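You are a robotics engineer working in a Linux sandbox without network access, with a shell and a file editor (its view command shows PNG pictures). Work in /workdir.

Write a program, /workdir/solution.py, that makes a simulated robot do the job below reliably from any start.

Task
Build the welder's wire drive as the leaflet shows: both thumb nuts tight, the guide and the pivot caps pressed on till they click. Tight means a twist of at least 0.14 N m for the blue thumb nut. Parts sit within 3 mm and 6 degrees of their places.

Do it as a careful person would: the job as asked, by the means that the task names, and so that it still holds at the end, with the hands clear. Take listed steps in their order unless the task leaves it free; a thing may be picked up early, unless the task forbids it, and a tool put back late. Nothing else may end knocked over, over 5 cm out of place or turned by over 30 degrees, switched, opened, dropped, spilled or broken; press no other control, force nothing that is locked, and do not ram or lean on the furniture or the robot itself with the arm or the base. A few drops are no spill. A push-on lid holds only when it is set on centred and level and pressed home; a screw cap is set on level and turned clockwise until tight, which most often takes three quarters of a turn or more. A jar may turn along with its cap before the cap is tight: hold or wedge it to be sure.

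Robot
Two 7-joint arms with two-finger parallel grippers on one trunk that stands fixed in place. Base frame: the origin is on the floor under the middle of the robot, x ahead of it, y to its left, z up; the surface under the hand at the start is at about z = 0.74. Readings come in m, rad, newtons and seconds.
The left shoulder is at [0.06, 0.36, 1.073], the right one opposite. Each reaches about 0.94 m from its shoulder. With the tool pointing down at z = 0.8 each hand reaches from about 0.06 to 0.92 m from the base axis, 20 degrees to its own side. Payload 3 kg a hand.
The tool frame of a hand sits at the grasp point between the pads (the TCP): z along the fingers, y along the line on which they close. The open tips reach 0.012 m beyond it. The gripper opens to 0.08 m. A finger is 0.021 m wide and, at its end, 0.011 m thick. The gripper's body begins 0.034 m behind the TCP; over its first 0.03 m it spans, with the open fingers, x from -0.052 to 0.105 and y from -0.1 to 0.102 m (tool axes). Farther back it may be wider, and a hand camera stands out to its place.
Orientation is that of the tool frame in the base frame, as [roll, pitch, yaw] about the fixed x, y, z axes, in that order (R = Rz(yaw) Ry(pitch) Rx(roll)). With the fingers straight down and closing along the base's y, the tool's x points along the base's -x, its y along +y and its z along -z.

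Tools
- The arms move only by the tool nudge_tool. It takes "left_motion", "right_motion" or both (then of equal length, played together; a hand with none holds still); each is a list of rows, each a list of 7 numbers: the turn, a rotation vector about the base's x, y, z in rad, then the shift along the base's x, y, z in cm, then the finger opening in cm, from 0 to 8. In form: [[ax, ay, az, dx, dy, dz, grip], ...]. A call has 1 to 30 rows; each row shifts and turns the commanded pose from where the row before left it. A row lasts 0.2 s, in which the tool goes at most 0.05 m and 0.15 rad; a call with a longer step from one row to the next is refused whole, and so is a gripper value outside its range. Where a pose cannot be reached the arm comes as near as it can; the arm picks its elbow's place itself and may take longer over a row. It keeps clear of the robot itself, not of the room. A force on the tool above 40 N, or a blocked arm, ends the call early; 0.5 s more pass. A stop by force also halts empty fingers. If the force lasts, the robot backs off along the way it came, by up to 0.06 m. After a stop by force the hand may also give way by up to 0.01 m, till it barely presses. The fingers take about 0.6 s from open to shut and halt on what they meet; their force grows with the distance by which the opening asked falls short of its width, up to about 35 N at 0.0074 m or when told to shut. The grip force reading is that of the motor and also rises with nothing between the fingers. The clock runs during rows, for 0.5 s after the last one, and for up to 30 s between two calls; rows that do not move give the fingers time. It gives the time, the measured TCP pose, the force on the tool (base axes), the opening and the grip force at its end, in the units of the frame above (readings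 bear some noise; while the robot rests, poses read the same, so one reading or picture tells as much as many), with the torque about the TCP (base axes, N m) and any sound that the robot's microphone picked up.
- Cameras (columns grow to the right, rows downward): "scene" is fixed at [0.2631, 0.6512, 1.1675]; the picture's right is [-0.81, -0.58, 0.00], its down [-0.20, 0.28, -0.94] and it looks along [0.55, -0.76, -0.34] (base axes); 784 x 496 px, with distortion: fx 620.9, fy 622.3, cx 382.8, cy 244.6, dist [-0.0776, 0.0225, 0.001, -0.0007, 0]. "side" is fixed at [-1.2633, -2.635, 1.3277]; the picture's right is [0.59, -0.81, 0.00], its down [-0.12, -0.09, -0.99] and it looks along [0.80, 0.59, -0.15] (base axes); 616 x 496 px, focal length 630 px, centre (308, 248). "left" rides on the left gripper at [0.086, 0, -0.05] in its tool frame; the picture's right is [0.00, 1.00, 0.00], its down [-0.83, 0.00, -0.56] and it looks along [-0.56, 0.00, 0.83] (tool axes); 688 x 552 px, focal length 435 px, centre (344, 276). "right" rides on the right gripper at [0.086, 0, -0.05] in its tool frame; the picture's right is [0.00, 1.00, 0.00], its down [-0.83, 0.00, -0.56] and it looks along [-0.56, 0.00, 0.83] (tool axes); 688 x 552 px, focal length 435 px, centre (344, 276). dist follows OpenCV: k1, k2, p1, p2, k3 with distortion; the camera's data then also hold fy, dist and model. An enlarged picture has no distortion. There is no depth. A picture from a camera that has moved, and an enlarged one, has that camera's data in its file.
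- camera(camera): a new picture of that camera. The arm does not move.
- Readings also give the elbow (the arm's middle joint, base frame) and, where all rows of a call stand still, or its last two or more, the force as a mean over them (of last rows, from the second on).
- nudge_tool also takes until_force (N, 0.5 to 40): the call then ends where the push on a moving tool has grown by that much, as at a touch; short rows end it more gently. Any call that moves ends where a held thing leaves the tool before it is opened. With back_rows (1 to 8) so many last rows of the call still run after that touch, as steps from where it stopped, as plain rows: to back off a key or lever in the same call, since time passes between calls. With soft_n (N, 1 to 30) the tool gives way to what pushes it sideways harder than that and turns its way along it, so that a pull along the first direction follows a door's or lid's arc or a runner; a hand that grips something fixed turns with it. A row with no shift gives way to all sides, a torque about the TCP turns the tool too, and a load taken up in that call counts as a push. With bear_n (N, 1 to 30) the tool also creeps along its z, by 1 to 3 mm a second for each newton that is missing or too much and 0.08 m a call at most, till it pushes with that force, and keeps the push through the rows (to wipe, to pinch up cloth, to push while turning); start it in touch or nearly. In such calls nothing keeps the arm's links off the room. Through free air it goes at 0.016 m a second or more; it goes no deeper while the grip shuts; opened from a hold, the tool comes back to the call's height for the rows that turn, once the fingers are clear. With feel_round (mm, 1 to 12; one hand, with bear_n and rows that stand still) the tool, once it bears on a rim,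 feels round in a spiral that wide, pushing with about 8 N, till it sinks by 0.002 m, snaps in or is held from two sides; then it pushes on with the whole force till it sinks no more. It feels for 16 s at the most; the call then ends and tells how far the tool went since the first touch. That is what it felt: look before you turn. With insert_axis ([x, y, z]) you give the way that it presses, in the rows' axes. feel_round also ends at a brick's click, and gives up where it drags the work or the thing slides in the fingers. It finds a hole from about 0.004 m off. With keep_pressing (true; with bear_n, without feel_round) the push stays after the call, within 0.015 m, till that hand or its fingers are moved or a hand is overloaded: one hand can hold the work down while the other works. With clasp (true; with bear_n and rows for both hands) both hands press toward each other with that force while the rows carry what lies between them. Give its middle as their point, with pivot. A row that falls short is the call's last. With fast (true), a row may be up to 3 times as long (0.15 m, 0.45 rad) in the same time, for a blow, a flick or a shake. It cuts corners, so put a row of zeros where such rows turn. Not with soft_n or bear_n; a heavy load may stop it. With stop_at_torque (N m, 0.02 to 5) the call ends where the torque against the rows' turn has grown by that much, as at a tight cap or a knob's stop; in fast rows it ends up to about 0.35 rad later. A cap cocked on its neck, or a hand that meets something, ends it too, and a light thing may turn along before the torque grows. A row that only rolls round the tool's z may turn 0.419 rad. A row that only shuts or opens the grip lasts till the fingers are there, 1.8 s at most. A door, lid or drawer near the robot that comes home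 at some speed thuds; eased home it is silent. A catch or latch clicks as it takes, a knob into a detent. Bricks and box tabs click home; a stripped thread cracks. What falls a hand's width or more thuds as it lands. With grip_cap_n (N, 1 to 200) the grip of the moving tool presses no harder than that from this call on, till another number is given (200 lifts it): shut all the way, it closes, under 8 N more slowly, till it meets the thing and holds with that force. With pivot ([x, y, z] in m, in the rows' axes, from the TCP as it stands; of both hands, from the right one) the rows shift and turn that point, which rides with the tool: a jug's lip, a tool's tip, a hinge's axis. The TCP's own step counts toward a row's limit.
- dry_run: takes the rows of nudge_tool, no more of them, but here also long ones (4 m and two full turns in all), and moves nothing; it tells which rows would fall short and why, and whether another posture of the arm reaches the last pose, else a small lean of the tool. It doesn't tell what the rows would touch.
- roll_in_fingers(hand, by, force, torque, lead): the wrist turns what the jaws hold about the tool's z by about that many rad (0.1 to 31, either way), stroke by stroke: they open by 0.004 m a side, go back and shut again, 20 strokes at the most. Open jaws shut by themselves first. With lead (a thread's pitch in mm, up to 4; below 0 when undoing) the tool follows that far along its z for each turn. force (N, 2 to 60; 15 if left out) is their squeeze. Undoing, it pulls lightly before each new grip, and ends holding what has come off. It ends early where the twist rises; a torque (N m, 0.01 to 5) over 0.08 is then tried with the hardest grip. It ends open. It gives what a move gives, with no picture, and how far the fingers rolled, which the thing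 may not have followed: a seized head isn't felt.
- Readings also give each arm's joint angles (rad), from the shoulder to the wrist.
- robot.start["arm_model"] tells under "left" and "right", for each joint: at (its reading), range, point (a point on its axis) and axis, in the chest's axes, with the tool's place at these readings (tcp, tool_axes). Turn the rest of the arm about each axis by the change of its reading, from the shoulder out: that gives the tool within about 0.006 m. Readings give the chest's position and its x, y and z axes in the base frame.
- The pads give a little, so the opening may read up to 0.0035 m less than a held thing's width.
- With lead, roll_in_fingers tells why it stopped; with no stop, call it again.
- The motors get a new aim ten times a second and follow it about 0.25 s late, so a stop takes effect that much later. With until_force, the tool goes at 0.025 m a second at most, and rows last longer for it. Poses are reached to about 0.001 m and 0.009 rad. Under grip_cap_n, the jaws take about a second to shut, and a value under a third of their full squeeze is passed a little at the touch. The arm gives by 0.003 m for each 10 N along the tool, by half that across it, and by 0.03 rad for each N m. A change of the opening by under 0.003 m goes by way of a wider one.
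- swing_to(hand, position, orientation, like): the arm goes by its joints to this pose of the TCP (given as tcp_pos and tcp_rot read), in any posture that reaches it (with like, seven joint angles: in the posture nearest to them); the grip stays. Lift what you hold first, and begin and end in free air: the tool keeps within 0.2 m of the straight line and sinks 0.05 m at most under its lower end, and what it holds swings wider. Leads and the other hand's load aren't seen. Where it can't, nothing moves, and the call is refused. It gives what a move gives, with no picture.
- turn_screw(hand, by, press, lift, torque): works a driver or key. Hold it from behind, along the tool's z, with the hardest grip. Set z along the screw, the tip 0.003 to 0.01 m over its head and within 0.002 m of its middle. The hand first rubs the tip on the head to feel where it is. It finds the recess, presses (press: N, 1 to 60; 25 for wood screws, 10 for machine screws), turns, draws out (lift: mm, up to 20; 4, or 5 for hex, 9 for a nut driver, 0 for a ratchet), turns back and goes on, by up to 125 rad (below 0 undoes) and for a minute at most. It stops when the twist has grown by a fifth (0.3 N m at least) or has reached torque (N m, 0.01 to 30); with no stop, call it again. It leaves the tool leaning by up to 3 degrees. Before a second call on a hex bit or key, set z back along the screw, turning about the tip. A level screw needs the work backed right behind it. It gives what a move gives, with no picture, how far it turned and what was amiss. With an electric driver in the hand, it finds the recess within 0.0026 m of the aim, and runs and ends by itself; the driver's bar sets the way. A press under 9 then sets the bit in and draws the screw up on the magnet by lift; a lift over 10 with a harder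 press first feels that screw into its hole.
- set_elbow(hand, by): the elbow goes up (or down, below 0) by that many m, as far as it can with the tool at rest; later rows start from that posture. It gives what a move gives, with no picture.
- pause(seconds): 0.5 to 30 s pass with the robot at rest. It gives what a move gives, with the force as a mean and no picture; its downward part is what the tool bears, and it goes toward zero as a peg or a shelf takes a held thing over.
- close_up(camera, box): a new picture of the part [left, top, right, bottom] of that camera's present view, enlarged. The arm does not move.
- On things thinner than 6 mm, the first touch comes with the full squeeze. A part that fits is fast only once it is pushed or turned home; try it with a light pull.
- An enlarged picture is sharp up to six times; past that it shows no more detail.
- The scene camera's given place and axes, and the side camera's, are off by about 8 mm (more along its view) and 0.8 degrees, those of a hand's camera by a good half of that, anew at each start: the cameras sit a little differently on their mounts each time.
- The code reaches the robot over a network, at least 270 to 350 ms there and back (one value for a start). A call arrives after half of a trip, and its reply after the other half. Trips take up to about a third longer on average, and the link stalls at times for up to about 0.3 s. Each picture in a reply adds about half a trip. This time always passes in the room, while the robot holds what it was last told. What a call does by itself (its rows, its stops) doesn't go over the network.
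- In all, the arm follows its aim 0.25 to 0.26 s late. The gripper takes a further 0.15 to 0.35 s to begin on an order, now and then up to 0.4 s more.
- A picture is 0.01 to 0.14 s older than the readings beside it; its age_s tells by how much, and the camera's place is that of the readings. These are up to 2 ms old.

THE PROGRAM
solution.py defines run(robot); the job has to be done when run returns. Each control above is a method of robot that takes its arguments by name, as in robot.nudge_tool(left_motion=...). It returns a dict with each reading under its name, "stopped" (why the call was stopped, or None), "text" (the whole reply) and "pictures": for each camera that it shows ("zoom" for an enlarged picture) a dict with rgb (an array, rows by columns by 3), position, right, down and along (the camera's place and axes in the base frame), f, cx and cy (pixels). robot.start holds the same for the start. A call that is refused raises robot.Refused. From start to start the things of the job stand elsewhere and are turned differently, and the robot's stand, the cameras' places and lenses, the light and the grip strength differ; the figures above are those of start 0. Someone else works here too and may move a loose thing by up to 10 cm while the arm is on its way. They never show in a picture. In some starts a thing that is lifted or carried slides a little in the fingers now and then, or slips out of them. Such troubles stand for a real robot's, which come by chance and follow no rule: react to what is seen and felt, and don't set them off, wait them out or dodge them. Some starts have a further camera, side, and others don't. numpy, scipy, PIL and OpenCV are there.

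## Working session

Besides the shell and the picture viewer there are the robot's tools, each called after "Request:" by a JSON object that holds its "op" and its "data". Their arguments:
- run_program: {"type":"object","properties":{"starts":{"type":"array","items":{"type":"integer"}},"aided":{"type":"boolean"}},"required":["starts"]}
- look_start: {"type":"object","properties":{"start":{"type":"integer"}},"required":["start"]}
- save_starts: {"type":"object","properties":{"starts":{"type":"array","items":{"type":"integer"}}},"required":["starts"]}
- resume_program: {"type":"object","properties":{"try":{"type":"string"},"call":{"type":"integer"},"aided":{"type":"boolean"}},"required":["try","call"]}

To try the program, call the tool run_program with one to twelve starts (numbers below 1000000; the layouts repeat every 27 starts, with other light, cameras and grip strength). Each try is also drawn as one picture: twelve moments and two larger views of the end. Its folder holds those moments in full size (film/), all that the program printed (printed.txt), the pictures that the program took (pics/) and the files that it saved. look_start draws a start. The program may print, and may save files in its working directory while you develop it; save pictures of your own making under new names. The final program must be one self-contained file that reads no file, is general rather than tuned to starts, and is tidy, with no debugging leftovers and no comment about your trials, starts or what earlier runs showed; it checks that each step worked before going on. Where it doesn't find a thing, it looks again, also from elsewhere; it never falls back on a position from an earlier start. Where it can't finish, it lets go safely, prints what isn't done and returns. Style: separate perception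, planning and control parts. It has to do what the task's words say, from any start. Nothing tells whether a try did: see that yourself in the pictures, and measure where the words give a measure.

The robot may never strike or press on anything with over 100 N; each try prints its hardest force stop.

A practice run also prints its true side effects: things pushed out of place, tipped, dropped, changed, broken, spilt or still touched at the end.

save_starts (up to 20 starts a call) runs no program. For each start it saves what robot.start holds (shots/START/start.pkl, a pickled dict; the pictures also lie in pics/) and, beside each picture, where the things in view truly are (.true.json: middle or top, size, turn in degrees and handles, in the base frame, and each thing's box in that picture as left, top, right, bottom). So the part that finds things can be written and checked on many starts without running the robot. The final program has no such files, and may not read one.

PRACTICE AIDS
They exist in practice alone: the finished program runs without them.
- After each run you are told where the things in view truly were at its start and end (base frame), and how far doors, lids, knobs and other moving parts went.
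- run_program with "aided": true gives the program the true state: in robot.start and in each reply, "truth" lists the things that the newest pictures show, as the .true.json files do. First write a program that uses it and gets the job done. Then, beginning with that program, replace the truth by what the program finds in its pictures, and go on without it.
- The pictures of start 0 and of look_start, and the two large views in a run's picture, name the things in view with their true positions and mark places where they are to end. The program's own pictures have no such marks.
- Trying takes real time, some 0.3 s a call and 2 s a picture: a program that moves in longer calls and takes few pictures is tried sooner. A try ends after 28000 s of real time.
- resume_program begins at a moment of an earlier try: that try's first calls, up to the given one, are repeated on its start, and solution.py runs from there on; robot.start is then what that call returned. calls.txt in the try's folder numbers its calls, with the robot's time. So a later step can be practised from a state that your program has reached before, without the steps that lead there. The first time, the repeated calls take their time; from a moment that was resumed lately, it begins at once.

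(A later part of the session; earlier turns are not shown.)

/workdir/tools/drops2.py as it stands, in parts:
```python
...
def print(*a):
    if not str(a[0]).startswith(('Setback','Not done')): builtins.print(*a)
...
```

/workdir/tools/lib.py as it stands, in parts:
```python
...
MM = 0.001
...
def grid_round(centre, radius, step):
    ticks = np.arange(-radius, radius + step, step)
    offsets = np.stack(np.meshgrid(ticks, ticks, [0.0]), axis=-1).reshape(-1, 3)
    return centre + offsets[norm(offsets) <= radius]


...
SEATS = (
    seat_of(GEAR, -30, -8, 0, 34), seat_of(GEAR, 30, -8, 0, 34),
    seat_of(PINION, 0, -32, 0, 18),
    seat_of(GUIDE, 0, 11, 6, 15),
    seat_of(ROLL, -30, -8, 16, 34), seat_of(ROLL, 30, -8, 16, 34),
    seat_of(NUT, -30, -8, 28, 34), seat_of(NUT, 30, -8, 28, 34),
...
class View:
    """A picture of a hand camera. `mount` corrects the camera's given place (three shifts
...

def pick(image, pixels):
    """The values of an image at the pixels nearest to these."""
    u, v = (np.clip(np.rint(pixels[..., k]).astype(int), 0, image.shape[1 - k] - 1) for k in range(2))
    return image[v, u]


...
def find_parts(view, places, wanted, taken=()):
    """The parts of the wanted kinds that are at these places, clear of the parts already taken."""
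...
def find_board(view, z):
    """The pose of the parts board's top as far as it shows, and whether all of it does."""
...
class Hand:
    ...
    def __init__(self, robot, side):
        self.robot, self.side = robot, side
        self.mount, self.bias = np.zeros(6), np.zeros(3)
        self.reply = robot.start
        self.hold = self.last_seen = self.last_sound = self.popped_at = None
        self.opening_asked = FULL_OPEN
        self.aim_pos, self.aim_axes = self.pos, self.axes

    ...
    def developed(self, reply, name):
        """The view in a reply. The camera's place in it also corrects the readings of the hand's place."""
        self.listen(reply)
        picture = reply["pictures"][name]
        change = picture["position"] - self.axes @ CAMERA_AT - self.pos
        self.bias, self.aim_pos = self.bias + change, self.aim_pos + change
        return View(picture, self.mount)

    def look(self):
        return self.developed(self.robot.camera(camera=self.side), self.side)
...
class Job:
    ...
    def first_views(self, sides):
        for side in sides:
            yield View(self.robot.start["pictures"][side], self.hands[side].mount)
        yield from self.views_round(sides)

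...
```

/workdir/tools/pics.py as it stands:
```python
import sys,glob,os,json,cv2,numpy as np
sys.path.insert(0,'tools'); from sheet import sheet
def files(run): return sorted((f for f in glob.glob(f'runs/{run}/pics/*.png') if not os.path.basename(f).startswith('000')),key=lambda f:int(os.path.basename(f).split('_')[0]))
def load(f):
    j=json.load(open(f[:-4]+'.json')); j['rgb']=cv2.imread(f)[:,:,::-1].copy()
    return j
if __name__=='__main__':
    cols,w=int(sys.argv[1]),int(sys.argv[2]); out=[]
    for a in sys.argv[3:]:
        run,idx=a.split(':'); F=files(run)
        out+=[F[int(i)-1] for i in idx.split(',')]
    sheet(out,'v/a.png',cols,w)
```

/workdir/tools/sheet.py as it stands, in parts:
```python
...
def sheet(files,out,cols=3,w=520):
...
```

```bash
cd /workdir; cat > /tmp/e6.py <<'E'
import sys; sys.path.insert(0,'tools'); from ed import *
sub(B,'''def pick(image, pixels):''','''TABLE_TINT = np.array([1.025, 1.0, 0.98])


def white_balance(rgb):
    """The gains that take a camera's colour cast off, from a picture whose brighter half is mostly grey table."""
    pixels = rgb.reshape(-1, 3) + 2.0
    bright = pixels[pixels.sum(axis=1) >= np.median(pixels.sum(axis=1))]
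    return TABLE_TINT / np.median(bright / bright[:, 1:2], axis=0)


def balanced(picture, gains):
    """The picture with these gains on its colours; what is blown out stays colourless."""
    return {**picture, "rgb": np.uint8(np.rint(np.minimum(picture["rgb"] * gains, 255 * gains.min())))}


def pick(image, pixels):''')
sub(D,'''        self.mount, self.bias = np.zeros(6), np.zeros(3)
''','''        self.mount, self.bias = np.zeros(6), np.zeros(3)
        self.gains = white_balance(robot.start["pictures"][side]["rgb"])
''')
sub(D,'''        return View(picture, self.mount)

''','''        return View(balanced(picture, self.gains), self.mount)

    def first_view(self):
        return View(balanced(self.robot.start["pictures"][self.side], self.gains), self.mount)

''')
sub(J,'''            yield View(self.robot.start["pictures"][side], self.hands[side].mount)
''','''            yield self.hands[side].first_view()
''')
E
python3 /tmp/e6.py; cat src/*.py tools/dev.py > tools/lib.py; python3 tools/final.py; cd tools; cat > t_wb.py <<'E'
import os; os.environ['NO_NOTES']='1'
from lib import *
import glob; os.chdir('/workdir'); from pics import load
from multiprocessing import Pool
def one(run):
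    F=sorted(glob.glob(f'runs/{run}/pics/*_right.png')); g=white_balance(load(F[0])['rgb']); out=[run,np.round(g,2)]
    for gains in (np.ones(3),g):
        v=View(balanced(load(F[1]),gains)); b,whole=find_board(v,0.76)
        P=find_parts(v,grid_round(b.pos,0.17,1.2*MM),[s.kind for s in SEATS]) if b else []
        out.append(f'| whole {whole} parts {len(P)}')
    print(*out,flush=True)
if __name__=='__main__':
    R=[f.split('/')[1] for f in sorted(glob.glob('runs/043*')+glob.glob('runs/036*'))]
    with Pool(2) as P: P.map(one,R,1)
E
OMP_NUM_THREADS=1 timeout 300 python3 t_wb.py
```

```text
unused anywhere: ['run']
2213 lines; over 120 columns: []
036_start354 [0.97 1.   1.04] | whole True parts 12 | whole True parts 12
036_start353 [1.01 1.   1.02] | whole True parts 12 | whole True parts 12
036_start355 [1.02 1.   0.97] | whole True parts 12 | whole True parts 12
036_start356 [1.   1.   0.95] | whole True parts 12 | whole True parts 12
036_start357 [1.   1.   1.01] | whole True parts 12 | whole True parts 12
036_start358 [1. 1. 1.] | whole True parts 12 | whole True parts 12
036_start359 [0.98 1.   1.01] | whole True parts 12 | whole True parts 12
036_start360 [1.02 1.   0.99] | whole True parts 12 | whole True parts 12
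036_start361 [1.08 1.   0.91] | whole True parts 12 | whole True parts 12
036_start362 [0.97 1.   1.06] | whole True parts 12 | whole True parts 12
036_start364 [0.97 1.   1.02] | whole True parts 12 | whole True parts 12
036_start363 [1.04 1.   0.99] | whole True parts 12 | whole True parts 12
043_start366 [0.82 1.   1.1 ] | whole False parts 0 | whole True parts 12
043_start365 [1.02 1.   1.01] | whole True parts 12 | whole True parts 12
043_start367 [1.01 1.   0.95] | whole True parts 12 | whole True parts 12
043_start368 [0.99 1.   1.04] | whole True parts 12 | whole True parts 12
043_start369 [0.95 1.   1.03] | whole True parts 12 | whole True parts 12
043_start370 [0.98 1.   1.01] | whole True parts 12 | whole True parts 12
043_start372 [0.99 1.   1.11] | whole True parts 12 | whole True parts 12
043_start371 [1.   1.   0.96] | whole True parts 12 | whole True parts 12
043_start374 [1. 1. 1.] | whole True parts 12 | whole True parts 12
043_start373 [0.97 1.   1.05] | whole True parts 12 | whole True parts 12
043_start375 [1.01 1.   0.98] | whole True parts 12 | whole True parts 12
043_start376 [0.94 1.   1.04] | whole True parts 12 | whole True parts 12
```

```bash
cd /workdir; cp -r src old/src_044; python3 tools/final.py && cp final/solution.py solution.py && cp solution.py old/final_044.py; md5sum solution.py
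```

```text
unused anywhere: ['run']
2213 lines; over 120 columns: []
88b8db1bcb66849462c52db200287dea  solution.py
```

Request:
{"op": "run_program", "data": {"starts": [366,377,378,379,380,381,382,383,384,385,386,387]}}

```text
start 366: the program ran to its end; ended at 912 s after 417 calls; force stops 0; side effects: none; picture: runs/044_start366/film.png
truly, at the start (base frame, m): drive plate middle [0.738, 0.274, 0.787], turned -20.0 degrees; brass pinion middle [0.644, -0.162, 0.77], turned -120.0 degrees; black roll gear middle [0.648, -0.073, 0.768], turned -64.0 degrees; silver feed roll middle [0.641, -0.223, 0.766], turned -29.0 degrees; red pressure arm middle [0.848, -0.126, 0.773], turned 51.0 degrees; black roll gear middle [0.743, -0.088, 0.768], turned -94.0 degrees; silver feed roll middle [0.711, -0.247, 0.766], turned -141.0 degrees; red pressure arm middle [0.832, -0.213, 0.773], turned -94.0 degrees; blue thumb nut middle [0.734, -0.157, 0.77], turned -115.0 degrees; yellow pivot cap middle [0.767, -0.271, 0.767], turned 162.0 degrees; blue thumb nut middle [0.782, -0.188, 0.77], turned 164.0 degrees; yellow pivot cap middle [0.642, -0.27, 0.767], turned 75.0 degrees; white wire guide middle [0.792, -0.131, 0.774], turned -94.0 degrees; drive parts board middle [0.743, -0.173, 0.75], turned -94.0 degrees
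truly, at the end (base frame, m): drive plate middle [0.738, 0.273, 0.787], turned -20.0 degrees; brass pinion middle [0.717, 0.217, 0.796], turned -124.0 degrees; black roll gear middle [0.697, 0.249, 0.794], turned -52.0 degrees; silver feed roll middle [0.753, 0.229, 0.808], turned -39.0 degrees; red pressure arm middle [0.784, 0.252, 0.815], turned 159.0 degrees; black roll gear middle [0.753, 0.228, 0.794], turned -82.0 degrees; silver feed roll middle [0.697, 0.249, 0.808], turned -141.0 degrees; red pressure arm middle [0.688, 0.287, 0.815], turned -19.0 degrees; blue thumb nut middle [0.697, 0.249, 0.824], turned 173.0 degrees; yellow pivot cap middle [0.666, 0.295, 0.833], turned 158.0 degrees; blue thumb nut middle [0.753, 0.228, 0.824], turned 162.0 degrees; yellow pivot cap middle [0.806, 0.243, 0.833], turned 74.0 degrees; white wire guide middle [0.731, 0.256, 0.806], turned 160.0 degrees; drive parts board middle [0.743, -0.173, 0.75], turned -94.0 degrees

start 377: the program ran to its end; ended at 1029 s after 445 calls; force stops 0; side effects: none; picture: runs/044_start377/film.png
truly, at the start (base frame, m): drive plate middle [0.819, 0.223, 0.787], turned 20.0 degrees; brass pinion middle [0.654, -0.084, 0.77], turned 83.0 degrees; black roll gear middle [0.696, 0.016, 0.768], turned -109.0 degrees; silver feed roll middle [0.636, -0.158, 0.766], turned 15.0 degrees; red pressure arm middle [0.86, -0.05, 0.773], turned -109.0 degrees; black roll gear middle [0.771, -0.01, 0.768], turned -109.0 degrees; silver feed roll middle [0.733, -0.147, 0.766], turned -103.0 degrees; red pressure arm middle [0.823, -0.154, 0.773], turned -109.0 degrees; blue thumb nut middle [0.734, -0.086, 0.77], turned -13.0 degrees; yellow pivot cap middle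 [0.681, -0.036, 0.767], turned 152.0 degrees; blue thumb nut middle [0.773, -0.106, 0.77], turned -109.0 degrees; yellow pivot cap middle [0.754, -0.2, 0.767], turned -109.0 degrees; white wire guide middle [0.807, -0.065, 0.774], turned -109.0 degrees; drive parts board middle [0.748, -0.092, 0.75], turned -109.0 degrees
truly, at the end (base frame, m): drive plate middle [0.794, 0.226, 0.787], turned 11.0 degrees; brass pinion middle [0.806, 0.166, 0.796], turned 83.0 degrees; black roll gear middle [0.772, 0.184, 0.794], turned -119.0 degrees; silver feed roll middle [0.772, 0.184, 0.808], turned 16.0 degrees; red pressure arm middle [0.845, 0.232, 0.815], turned -170.0 degrees; black roll gear middle [0.83, 0.195, 0.794], turned -112.0 degrees; silver feed roll middle [0.83, 0.195, 0.808], turned -104.0 degrees; red pressure arm middle [0.745, 0.212, 0.815], turned 13.0 degrees; blue thumb nut middle [0.772, 0.184, 0.824], turned 2.0 degrees; yellow pivot cap middle [0.721, 0.207, 0.833], turned 153.0 degrees; blue thumb nut middle [0.831, 0.195, 0.824], turned 139.0 degrees; yellow pivot cap middle [0.869, 0.236, 0.833], turned -108.0 degrees; white wire guide middle [0.798, 0.208, 0.806], turned -169.0 degrees
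Setback: the brass pinion isn't where it was
Setback: the red pressure arm isn't where it was
Setback: the right hand was stopped on its way: stopped in row 10 (right hand): the held thing left the tool; the commanded pose is now the measured one

start 378: the program ran to its end; ended at 1061 s after 464 calls; force stops 0; side effects: none; picture: runs/044_start378/film.png
truly, at the start (base frame, m): drive plate middle [0.759, 0.191, 0.787], turned 15.0 degrees; brass pinion middle [0.714, -0.11, 0.77], turned 173.0 degrees; black roll gear middle [0.768, -0.007, 0.768], turned 96.0 degrees; silver feed roll middle [0.69, -0.179, 0.766], turned -110.0 degrees; red pressure arm middle [0.906, -0.103, 0.773], turned 160.0 degrees; black roll gear middle [0.848, -0.035, 0.768], turned 145.0 degrees; silver feed roll middle [0.756, -0.202, 0.766], turned -110.0 degrees; red pressure arm middle [0.88, -0.187, 0.773], turned -110.0 degrees; blue thumb nut middle [0.753, -0.072, 0.77], turned -114.0 degrees; yellow pivot cap middle [0.791, -0.17, 0.767], turned 147.0 degrees; blue thumb nut middle [0.83, -0.138, 0.77], turned -110.0 degrees; yellow pivot cap middle [0.839, -0.235, 0.767], turned -74.0 degrees; white wire guide middle [0.803, -0.088, 0.774], turned 19.0 degrees; drive parts board middle [0.805, -0.124, 0.75], turned -110.0 degrees
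truly, at the end (base frame, m): drive plate middle [0.759, 0.191, 0.787], turned 15.0 degrees; brass pinion middle [0.774, 0.133, 0.796], turned 173.0 degrees; black roll gear middle [0.739, 0.148, 0.794], turned 106.0 degrees; silver feed roll middle [0.797, 0.164, 0.808], turned -110.0 degrees; red pressure arm middle [0.809, 0.201, 0.815], turned -166.0 degrees; black roll gear middle [0.797, 0.164, 0.794], turned 158.0 degrees; silver feed roll middle [0.739, 0.148, 0.808], turned -109.0 degrees; red pressure arm middle [0.71, 0.174, 0.815], turned 17.0 degrees; blue thumb nut middle [0.739, 0.148, 0.824], turned 162.0 degrees; yellow pivot cap middle [0.832, 0.207, 0.833], turned 146.0 degrees; blue thumb nut middle [0.797, 0.164, 0.824], turned 154.0 degrees; yellow pivot cap middle [0.687, 0.167, 0.833], turned -72.0 degrees; white wire guide middle [0.763, 0.174, 0.806], turned 15.0 degrees
Setback: the red pressure arm isn't where it was

start 379: the program ran to its end; ended at 765 s after 365 calls; force stops 0; side effects: none; picture: runs/044_start379/film.png
truly, at the start (base frame, m): drive plate middle [0.646, 0.218, 0.787], turned 90.0 degrees; brass pinion middle [0.628, -0.066, 0.77], turned -90.0 degrees; black roll gear middle [0.619, 0.033, 0.768], turned 163.0 degrees; silver feed roll middle [0.628, -0.151, 0.766], turned -90.0 degrees; red pressure arm middle [0.809, 0.015, 0.773], turned -90.0 degrees; black roll gear middle [0.712, 0.024, 0.768], turned -90.0 degrees; silver feed roll middle [0.698, -0.151, 0.766], turned -90.0 degrees; red pressure arm middle [0.81, -0.095, 0.773], turned -90.0 degrees; blue thumb nut middle [0.702, -0.033, 0.77], turned 115.0 degrees; yellow pivot cap middle [0.673, -0.097, 0.767],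 turned -15.0 degrees; blue thumb nut middle [0.761, -0.16, 0.77], turned -118.0 degrees; yellow pivot cap middle [0.752, -0.117, 0.767], turned 38.0 degrees; white wire guide middle [0.617, -0.021, 0.774], turned -78.0 degrees; drive parts board middle [0.718, -0.061, 0.75], turned -90.0 degrees
truly, at the end (base frame, m): drive plate middle [0.645, 0.218, 0.787], turned 90.0 degrees; brass pinion middle [0.706, 0.218, 0.796], turned -92.0 degrees; black roll gear middle [0.682, 0.248, 0.794], turned 166.0 degrees; silver feed roll middle [0.682, 0.188, 0.808], turned -90.0 degrees; red pressure arm middle [0.65, 0.269, 0.815], turned -92.0 degrees; black roll gear middle [0.682, 0.188, 0.794], turned -82.0 degrees; silver feed roll middle [0.682, 0.248, 0.808], turned -90.0 degrees; red pressure arm middle [0.65, 0.167, 0.815], turned 89.0 degrees; blue thumb nut middle [0.682, 0.188, 0.824], turned 3.0 degrees; yellow pivot cap middle [0.65, 0.143, 0.833], turned -14.0 degrees; blue thumb nut middle [0.682, 0.248, 0.824], turned 2.0 degrees; yellow pivot cap middle [0.65, 0.293, 0.833], turned 37.0 degrees; white wire guide middle [0.664, 0.218, 0.806], turned -90.0 degrees
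truly, parts that move: brown mailer left front ear turns from 90 (shut) to 0 (open) degrees: -0 at the start, -0 to -0 on the way, -0 at the end; brown mailer front wall turns from 90 (shut) to 0 (open) degrees: 0 at the start, 0 to 0 on the way, 0 at the end; brown mailer right front ear turns from 90 (shut) to 0 (open) degrees: -0 at the start, -0 to -0 on the way, -0 at the end

start 380: the program ran to its end; ended at 991 s after 447 calls; force stops 0; side effects: none; picture: runs/044_start380/film.png
truly, at the start (base frame, m): drive plate middle [0.749, 0.213, 0.787], turned -36.0 degrees; brass pinion middle [0.632, -0.141, 0.77], turned -110.0 degrees; black roll gear middle [0.667, -0.057, 0.768], turned -110.0 degrees; silver feed roll middle [0.603, -0.221, 0.766], turned -110.0 degrees; red pressure arm middle [0.83, -0.126, 0.773], turned -110.0 degrees; black roll gear middle [0.749, -0.116, 0.768], turned 107.0 degrees; silver feed roll middle [0.671, -0.253, 0.766], turned 138.0 degrees; red pressure arm middle [0.793, -0.229, 0.773], turned -110.0 degrees; blue thumb nut middle [0.688, -0.161, 0.77], turned -110.0 degrees; yellow pivot cap middle [0.74, -0.229, 0.767], turned -110.0 degrees; blue thumb nut middle [0.743, -0.18, 0.77], turned -110.0 degrees; yellow pivot cap middle [0.68, -0.112, 0.767], turned -2.0 degrees; white wire guide middle [0.786, -0.291, 0.774], turned 126.0 degrees; drive parts board middle [0.718, -0.166, 0.75], turned -110.0 degrees
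truly, at the end (base frame, m): drive plate middle [0.749, 0.213, 0.787], turned -36.0 degrees; brass pinion middle [0.713, 0.164, 0.796], turned -109.0 degrees; black roll gear middle [0.703, 0.201, 0.794], turned -108.0 degrees; silver feed roll middle [0.751, 0.166, 0.808], turned -110.0 degrees; red pressure arm middle [0.787, 0.18, 0.815], turned 143.0 degrees; black roll gear middle [0.751, 0.165, 0.794], turned 107.0 degrees; red pressure arm middle [0.704, 0.239, 0.815], turned -37.0 degrees; yellow pivot cap middle [0.807, 0.165, 0.833], turned -112.0 degrees; blue thumb nut middle [0.751, 0.165, 0.824], turned 177.0 degrees; white wire guide middle [0.738, 0.198, 0.806], turned 144.0 degrees; drive parts board middle [0.718, -0.166, 0.75], turned -110.0 degrees
Setback: the white wire guide isn't where it was
Setback: the red pressure arm isn't where it was

start 381: the program ran to its end; ended at 779 s after 368 calls; force stops 0; side effects: none; picture: runs/044_start381/film.png
truly, at the start (base frame, m): drive plate middle [0.68, 0.245, 0.787], turned -46.0 degrees; brass pinion middle [0.652, -0.09, 0.77], turned -85.0 degrees; black roll gear middle [0.639, -0.029, 0.768], turned -176.0 degrees; silver feed roll middle [0.659, -0.175, 0.766], turned -85.0 degrees; red pressure arm middle [0.842, 0.025, 0.773], turned 107.0 degrees; black roll gear middle [0.728, 0.007, 0.768], turned -85.0 degrees; silver feed roll middle [0.765, -0.182, 0.766], turned 24.0 degrees; red pressure arm middle [0.839, -0.099, 0.773], turned 108.0 degrees; blue thumb nut middle [0.711, -0.085, 0.77], turned -85.0 degrees; yellow pivot cap middle [0.787, -0.125, 0.767], turned -85.0 degrees; blue thumb nut middle [0.769, -0.079, 0.77], turned -85.0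 degrees; yellow pivot cap middle [0.833, -0.176, 0.767], turned 42.0 degrees; white wire guide middle [0.781, 0.04, 0.774], turned -47.0 degrees; drive parts board middle [0.741, -0.077, 0.75], turned -85.0 degrees
truly, at the end (base frame, m): drive plate middle [0.68, 0.245, 0.787], turned -46.0 degrees; brass pinion middle [0.636, 0.203, 0.796], turned -85.0 degrees; black roll gear middle [0.633, 0.241, 0.794], turned -176.0 degrees; silver feed roll middle [0.633, 0.241, 0.808], turned -86.0 degrees; red pressure arm middle [0.712, 0.206, 0.815], turned 133.0 degrees; black roll gear middle [0.674, 0.198, 0.794], turned -88.0 degrees; silver feed roll middle [0.674, 0.198, 0.808], turned 23.0 degrees; red pressure arm middle [0.642, 0.279, 0.815], turned -44.0 degrees; blue thumb nut middle [0.632, 0.241, 0.824], turned 169.0 degrees; yellow pivot cap middle [0.624, 0.296, 0.833], turned -84.0 degrees; blue thumb nut middle [0.674, 0.198, 0.824], turned -174.0 degrees; yellow pivot cap middle [0.728, 0.188, 0.833], turned 42.0 degrees; white wire guide middle [0.667, 0.233, 0.806], turned -46.0 degrees

start 382: the program ran to its end; ended at 811 s after 366 calls; force stops 0; side effects: none; picture: runs/044_start382/film.png
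truly, at the start (base frame, m): drive plate middle [0.688, 0.294, 0.787], turned -170.0 degrees; brass pinion middle [0.673, -0.015, 0.77], turned 150.0 degrees; black roll gear middle [0.686, 0.042, 0.768], turned -104.0 degrees; silver feed roll middle [0.639, -0.127, 0.766], turned -104.0 degrees; red pressure arm middle [0.855, -0.01, 0.773], turned -104.0 degrees; black roll gear middle [0.764, 0.022, 0.768], turned -104.0 degrees; silver feed roll middle [0.759, -0.146, 0.766], turned -8.0 degrees; red pressure arm middle [0.829, -0.116, 0.773], turned -104.0 degrees; blue thumb nut middle [0.718, -0.059, 0.77], turned -104.0 degrees; yellow pivot cap middle [0.823, -0.198, 0.767], turned 172.0 degrees; blue thumb nut middle [0.696, -0.095, 0.77], turned -15.0 degrees; yellow pivot cap middle [0.756, -0.031, 0.767], turned 159.0 degrees; white wire guide middle [0.804, -0.029, 0.774], turned -104.0 degrees; drive parts board middle [0.748, -0.061, 0.75], turned -104.0 degrees
truly, at the end (base frame, m): drive plate middle [0.688, 0.294, 0.787], turned -170.0 degrees; brass pinion middle [0.678, 0.354, 0.796], turned 150.0 degrees; black roll gear middle [0.711, 0.336, 0.794], turned -121.0 degrees; silver feed roll middle [0.711, 0.336, 0.808], turned -104.0 degrees; red pressure arm middle [0.637, 0.29, 0.815], turned 9.0 degrees; black roll gear middle [0.652, 0.326, 0.794], turned -114.0 degrees; silver feed roll middle [0.652, 0.326, 0.808], turned -7.0 degrees; red pressure arm middle [0.737, 0.307, 0.815], turned -170.0 degrees; blue thumb nut middle [0.711, 0.336, 0.824], turned -177.0 degrees; yellow pivot cap middle [0.613, 0.286, 0.833], turned 172.0 degrees; blue thumb nut middle [0.652, 0.326, 0.824], turned -95.0 degrees; yellow pivot cap middle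 [0.761, 0.311, 0.833], turned 160.0 degrees; white wire guide middle [0.685, 0.312, 0.806], turned -171.0 degrees
Setback: the white wire guide isn't where it was
Setback: the white wire guide isn't where it was

start 383: the program ran to its end; ended at 986 s after 425 calls; force stops 0; side effects: none; picture: runs/044_start383/film.png
truly, at the start (base frame, m): drive plate middle [0.709, 0.244, 0.787], turned -88.0 degrees; brass pinion middle [0.649, -0.067, 0.77], turned 103.0 degrees; black roll gear middle [0.706, 0.039, 0.768], turned -119.0 degrees; silver feed roll middle [0.618, -0.112, 0.766], turned -119.0 degrees; red pressure arm middle [0.857, -0.054, 0.773], turned -119.0 degrees; black roll gear middle [0.776, 0.001, 0.768], turned -119.0 degrees; silver feed roll middle [0.679, -0.146, 0.766], turned -119.0 degrees; red pressure arm middle [0.804, -0.15, 0.773], turned -119.0 degrees; blue thumb nut middle [0.683, -0.015, 0.77], turned -70.0 degrees; yellow pivot cap middle [0.752, -0.142, 0.767], turned -119.0 degrees; blue thumb nut middle [0.712, -0.108, 0.77], turned -141.0 degrees; yellow pivot cap middle [0.716, -0.061, 0.767], turned 48.0 degrees; white wire guide middle [0.835, -0.003, 0.774], turned 2.0 degrees; drive parts board middle [0.74, -0.076, 0.75], turned -119.0 degrees
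truly, at the end (base frame, m): drive plate middle [0.708, 0.244, 0.787], turned -88.0 degrees; brass pinion middle [0.648, 0.241, 0.796], turned 102.0 degrees; black roll gear middle [0.67, 0.272, 0.794], turned -119.0 degrees; silver feed roll middle [0.67, 0.272, 0.808], turned -119.0 degrees; red pressure arm middle [0.707, 0.193, 0.815], turned 90.0 degrees; black roll gear middle [0.673, 0.212, 0.794], turned -132.0 degrees; silver feed roll middle [0.673, 0.212, 0.808], turned -119.0 degrees; red pressure arm middle [0.702, 0.294, 0.815], turned -87.0 degrees; blue thumb nut middle [0.67, 0.272, 0.824], turned -154.0 degrees; yellow pivot cap middle [0.707, 0.169, 0.833], turned -118.0 degrees; blue thumb nut middle [0.673, 0.212, 0.824], turned -165.0 degrees; yellow pivot cap middle [0.701, 0.318, 0.833], turned 48.0 degrees; white wire guide middle [0.69, 0.243, 0.806], turned -87.0 degrees
Setback: the left hand was stopped on its way: stopped in row 7 (left hand): the held thing left the tool; the commanded pose is now the measured one
Setback: the left hand was stopped on its way: stopped in row 12 (left hand): the held thing left the tool; the commanded pose is now the measured one
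Setback: the red pressure arm isn't where it was
Setback: the left hand was stopped on its way: stopped in row 9 (left hand): the held thing left the tool; the commanded pose is now the measured one

start 384: the program ran to its end; ended at 1051 s after 468 calls; force stops 0; side effects: none; picture: runs/044_start384/film.png
truly, at the start (base frame, m): drive plate middle [0.785, 0.165, 0.787], turned -154.0 degrees; brass pinion middle [0.627, -0.205, 0.77], turned 5.0 degrees; black roll gear middle [0.623, -0.089, 0.768], turned 155.0 degrees; silver feed roll middle [0.667, -0.267, 0.766], turned 103.0 degrees; red pressure arm middle [0.812, -0.053, 0.773], turned 14.0 degrees; black roll gear middle [0.72, -0.113, 0.768], turned 177.0 degrees; silver feed roll middle [0.719, -0.264, 0.766], turned -83.0 degrees; red pressure arm middle [0.844, -0.234, 0.773], turned 110.0 degrees; blue thumb nut middle [0.793, -0.258, 0.77], turned 100.0 degrees; yellow pivot cap middle [0.711, -0.203, 0.767], turned -112.0 degrees; blue thumb nut middle [0.756, -0.173, 0.77], turned -83.0 degrees; yellow pivot cap middle [0.796, -0.173, 0.767], turned -81.0 degrees; white wire guide middle [0.772, -0.1, 0.774], turned 44.0 degrees; drive parts board middle [0.728, -0.172, 0.75], turned -83.0 degrees
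truly, at the end (base frame, m): drive plate middle [0.773, 0.167, 0.787], turned -156.0 degrees; brass pinion middle [0.748, 0.223, 0.796], turned 10.0 degrees; black roll gear middle [0.785, 0.213, 0.794], turned 155.0 degrees; silver feed roll middle [0.785, 0.213, 0.808], turned 102.0 degrees; red pressure arm middle [0.818, 0.192, 0.815], turned -154.0 degrees; black roll gear middle [0.731, 0.188, 0.794], turned -153.0 degrees; silver feed roll middle [0.73, 0.188, 0.808], turned -86.0 degrees; red pressure arm middle [0.725, 0.15, 0.815], turned 24.0 degrees; blue thumb nut middle [0.73, 0.188, 0.824], turned -153.0 degrees; yellow pivot cap middle [0.703, 0.14, 0.833], turned -112.0 degrees; blue thumb nut middle [0.785, 0.213, 0.824], turned -143.0 degrees; yellow pivot cap middle [0.839, 0.202, 0.833], turned -79.0 degrees; white wire guide middle [0.765, 0.184, 0.806], turned 25.0 degrees; drive parts board middle [0.728, -0.172, 0.75], turned -83.0 degrees
Setback: the silver feed roll isn't where it was
Setback: the right hand was stopped on its way: stopped in row 22 (right hand): the held thing left the tool; the commanded pose is now the measured one
Setback: the left hand was stopped on its way: stopped in row 8 (left hand): the held thing left the tool; the commanded pose is now the measured one

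start 385: the program ran to its end; ended at 2110 s after 836 calls; force stops 0; side effects: none; picture: runs/044_start385/film.png
truly, at the start (base frame, m): drive plate middle [0.759, 0.238, 0.787], turned 63.0 degrees; brass pinion middle [0.647, -0.113, 0.77], turned 151.0 degrees; black roll gear middle [0.668, -0.047, 0.768], turned -105.0 degrees; silver feed roll middle [0.603, -0.229, 0.766], turned 5.0 degrees; red pressure arm middle [0.837, -0.101, 0.773], turned -105.0 degrees; black roll gear middle [0.746, -0.067, 0.768], turned -105.0 degrees; silver feed roll middle [0.686, -0.233, 0.766], turned -105.0 degrees; red pressure arm middle [0.809, -0.207, 0.773], turned -105.0 degrees; blue thumb nut middle [0.706, -0.13, 0.77], turned 40.0 degrees; yellow pivot cap middle [0.74, -0.178, 0.767], turned 28.0 degrees; blue thumb nut middle [0.767, -0.132, 0.77], turned 126.0 degrees; yellow pivot cap middle [0.732, -0.266, 0.767], turned 123.0 degrees; white wire guide middle [0.667, -0.177, 0.774], turned -29.0 degrees; drive parts board middle [0.729, -0.151, 0.75], turned -105.0 degrees
truly, at the end (base frame, m): drive plate middle [0.759, 0.238, 0.787], turned 63.0 degrees; brass pinion middle [0.647, -0.113, 0.77], turned 151.0 degrees; black roll gear middle [0.778, 0.194, 0.794], turned -106.0 degrees; silver feed roll middle [0.603, -0.229, 0.766], turned 5.0 degrees; red pressure arm middle [0.837, -0.101, 0.773], turned -105.0 degrees; black roll gear middle [0.778, 0.194, 0.81], turned -43.0 degrees; silver feed roll middle [0.686, -0.233, 0.766], turned -105.0 degrees; red pressure arm middle [0.809, -0.207, 0.773], turned -105.0 degrees; blue thumb nut middle [0.706, -0.13, 0.77], turned 40.0 degrees; yellow pivot cap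 middle [0.74, -0.178, 0.767], turned 28.0 degrees; blue thumb nut middle [0.767, -0.132, 0.77], turned 126.0 degrees; yellow pivot cap middle [0.732, -0.266, 0.767], turned 123.0 degrees; white wire guide middle [0.667, -0.177, 0.774], turned -29.0 degrees; drive parts board middle [0.729, -0.151, 0.75], turned -105.0 degrees
Setback: the black roll gear isn't where it was
Setback: the black roll gear at (-30, -8) mm on the plate isn't on its pin
Setback: the black roll gear isn't where it was
Setback: the black roll gear at (-30, -8) mm on the plate isn't on its pin
Stopped: no way was found to fit the black roll gear at (-30, -8) mm on the plate
Not done: black roll gear at (-30, -8) mm on the plate
Not done: black roll gear at (30, -8) mm on the plate
Not done: brass pinion at (0, -32) mm on the plate
Not done: white wire guide at (0, 11) mm on the plate
Not done: silver feed roll at (-30, -8) mm on the plate
Not done: silver feed roll at (30, -8) mm on the plate
Not done: blue thumb nut at (-30, -8) mm on the plate
Not done: blue thumb nut at (30, -8) mm on the plate
Not done: red pressure arm at (-75, 24) mm on the plate
Not done: red pressure arm at (75, 24) mm on the plate
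Not done: yellow pivot cap at (-75, 24) mm on the plate
Not done: yellow pivot cap at (75, 24) mm on the plate

start 386: the program ran to its end; ended at 953 s after 416 calls; force stops 0; side effects: none; picture: runs/044_start386/film.png
truly, at the start (base frame, m): drive plate middle [0.771, 0.165, 0.787], turned -139.0 degrees; brass pinion middle [0.632, -0.127, 0.77], turned -102.0 degrees; black roll gear middle [0.656, -0.04, 0.768], turned -102.0 degrees; silver feed roll middle [0.614, -0.21, 0.766], turned -102.0 degrees; red pressure arm middle [0.739, -0.029, 0.773], turned 167.0 degrees; black roll gear middle [0.717, -0.087, 0.768], turned 105.0 degrees; silver feed roll middle [0.682, -0.225, 0.766], turned -102.0 degrees; red pressure arm middle [0.828, -0.153, 0.773], turned -90.0 degrees; blue thumb nut middle [0.691, -0.139, 0.77], turned -102.0 degrees; yellow pivot cap middle [0.751, -0.201, 0.767], turned -102.0 degrees; blue thumb nut middle [0.796, -0.237, 0.77], turned -89.0 degrees; yellow pivot cap middle [0.74, -0.248, 0.767], turned -102.0 degrees; white wire guide middle [0.841, -0.078, 0.774], turned -132.0 degrees; drive parts board middle [0.721, -0.141, 0.75], turned -102.0 degrees
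truly, at the end (base frame, m): drive plate middle [0.77, 0.166, 0.787], turned -139.0 degrees; brass pinion middle [0.73, 0.212, 0.796], turned -107.0 degrees; black roll gear middle [0.769, 0.213, 0.794], turned -105.0 degrees; silver feed roll middle [0.769, 0.214, 0.808], turned -112.0 degrees; red pressure arm middle [0.806, 0.203, 0.815], turned -137.0 degrees; black roll gear middle [0.723, 0.174, 0.794], turned 109.0 degrees; silver feed roll middle [0.724, 0.174, 0.808], turned -101.0 degrees; red pressure arm middle [0.729, 0.136, 0.815], turned 42.0 degrees; blue thumb nut middle [0.769, 0.214, 0.824], turned -114.0 degrees; yellow pivot cap middle [0.824, 0.219, 0.833], turned -102.0 degrees; blue thumb nut middle [0.723, 0.174, 0.824], turned 27.0 degrees; yellow pivot cap middle [0.711, 0.12, 0.833], turned -101.0 degrees; white wire guide middle [0.758, 0.18, 0.806], turned -139.0 degrees; drive parts board middle [0.721, -0.141, 0.75], turned -102.0 degrees
Setback: the blue thumb nut isn't where it was

start 387: the program ran to its end; ended at 800 s after 362 calls; force stops 0; side effects: none; picture: runs/044_start387/film.png
truly, at the start (base frame, m): drive plate middle [0.654, 0.287, 0.787], turned -78.0 degrees; brass pinion middle [0.608, 0.005, 0.77], turned -53.0 degrees; black roll gear middle [0.6, 0.093, 0.768], turned -102.0 degrees; silver feed roll middle [0.624, -0.095, 0.766], turned -87.0 degrees; red pressure arm middle [0.797, 0.081, 0.773], turned -87.0 degrees; black roll gear middle [0.699, 0.084, 0.768], turned -87.0 degrees; silver feed roll middle [0.684, -0.101, 0.766], turned 10.0 degrees; red pressure arm middle [0.799, -0.066, 0.773], turned 96.0 degrees; blue thumb nut middle [0.694, 0.024, 0.77],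 turned 10.0 degrees; yellow pivot cap middle [0.724, -0.035, 0.767], turned -170.0 degrees; blue thumb nut middle [0.782, 0.005, 0.77], turned -38.0 degrees; yellow pivot cap middle [0.757, -0.098, 0.767], turned -87.0 degrees; white wire guide middle [0.735, 0.035, 0.774], turned -63.0 degrees; drive parts board middle [0.709, 0.0, 0.75], turned -87.0 degrees
truly, at the end (base frame, m): drive plate middle [0.654, 0.286, 0.787], turned -78.0 degrees; brass pinion middle [0.594, 0.274, 0.796], turned -54.0 degrees; black roll gear middle [0.612, 0.308, 0.794], turned -103.0 degrees; silver feed roll middle [0.624, 0.249, 0.808], turned -86.0 degrees; red pressure arm middle [0.659, 0.235, 0.815], turned 101.0 degrees; black roll gear middle [0.624, 0.249, 0.794], turned -87.0 degrees; silver feed roll middle [0.611, 0.308, 0.808], turned 2.0 degrees; red pressure arm middle [0.64, 0.335, 0.815], turned -76.0 degrees; blue thumb nut middle [0.611, 0.308, 0.824], turned -71.0 degrees; yellow pivot cap middle [0.634, 0.359, 0.833], turned -169.0 degrees; blue thumb nut middle [0.623, 0.249, 0.824], turned -72.0 degrees; yellow pivot cap middle [0.664, 0.212, 0.833], turned -89.0 degrees; white wire guide middle [0.636, 0.282, 0.806], turned -78.0 degrees
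Setback: the left hand was stopped on its way: stopped in row 8 (left hand): the held thing left the tool; the commanded pose is now the measured one
```

```bash
cd /workdir; md5sum solution.py; ls runs/044_start385/pics/*.png | xargs -n1 basename | head -50 | tr '\n' ' '; python3 - <<'E'
import sys,glob; sys.path.insert(0,'tools')
from pics import *
F=files('044_start385'); G=files('044_start380')
sheet(F[10:26],'v/a.png',4,330)
sheet(G[-4:]+sorted(glob.glob('runs/044_start380/film/*'))[-2:],'v/b.png',3,440)
print([f.split('/')[-1] for f in sorted(glob.glob('runs/044_start380/film/*'))][-4:])
E
```

```text
88b8db1bcb66849462c52db200287dea  solution.py
000_left.png 000_right.png 000_scene.png 000_side.png 003_left.png 006_left.png 009_left.png 011_left.png 014_left.png 016_left.png 020_right.png 023_right.png 026_right.png 028_right.png 032_zoom.png 035_left.png 037_left.png 041_right.png 044_zoom.png 046_zoom.png 049_zoom.png 053_zoom.png 056_zoom.png 059_zoom.png 062_left.png 063_zoom.png 071_left.png 072_zoom.png 074_zoom.png 077_zoom.png 079_left.png 081_left.png 085_right.png 089_zoom.png 091_zoom.png 094_zoom.png 098_zoom.png 100_zoom.png 103_zoom.png 105_right.png 108_zoom.png 110_zoom.png 112_zoom.png 115_zoom.png 117_zoom.png 119_zoom.png 123_left.png 125_left.png 127_left.png 130_left.png ['08_550s.png', '09_757s.png', '10_888s.png', '11_991s.png']xargs: basename: terminated by signal 13
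```

View /workdir/v/a.png

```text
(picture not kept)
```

View /workdir/v/b.png

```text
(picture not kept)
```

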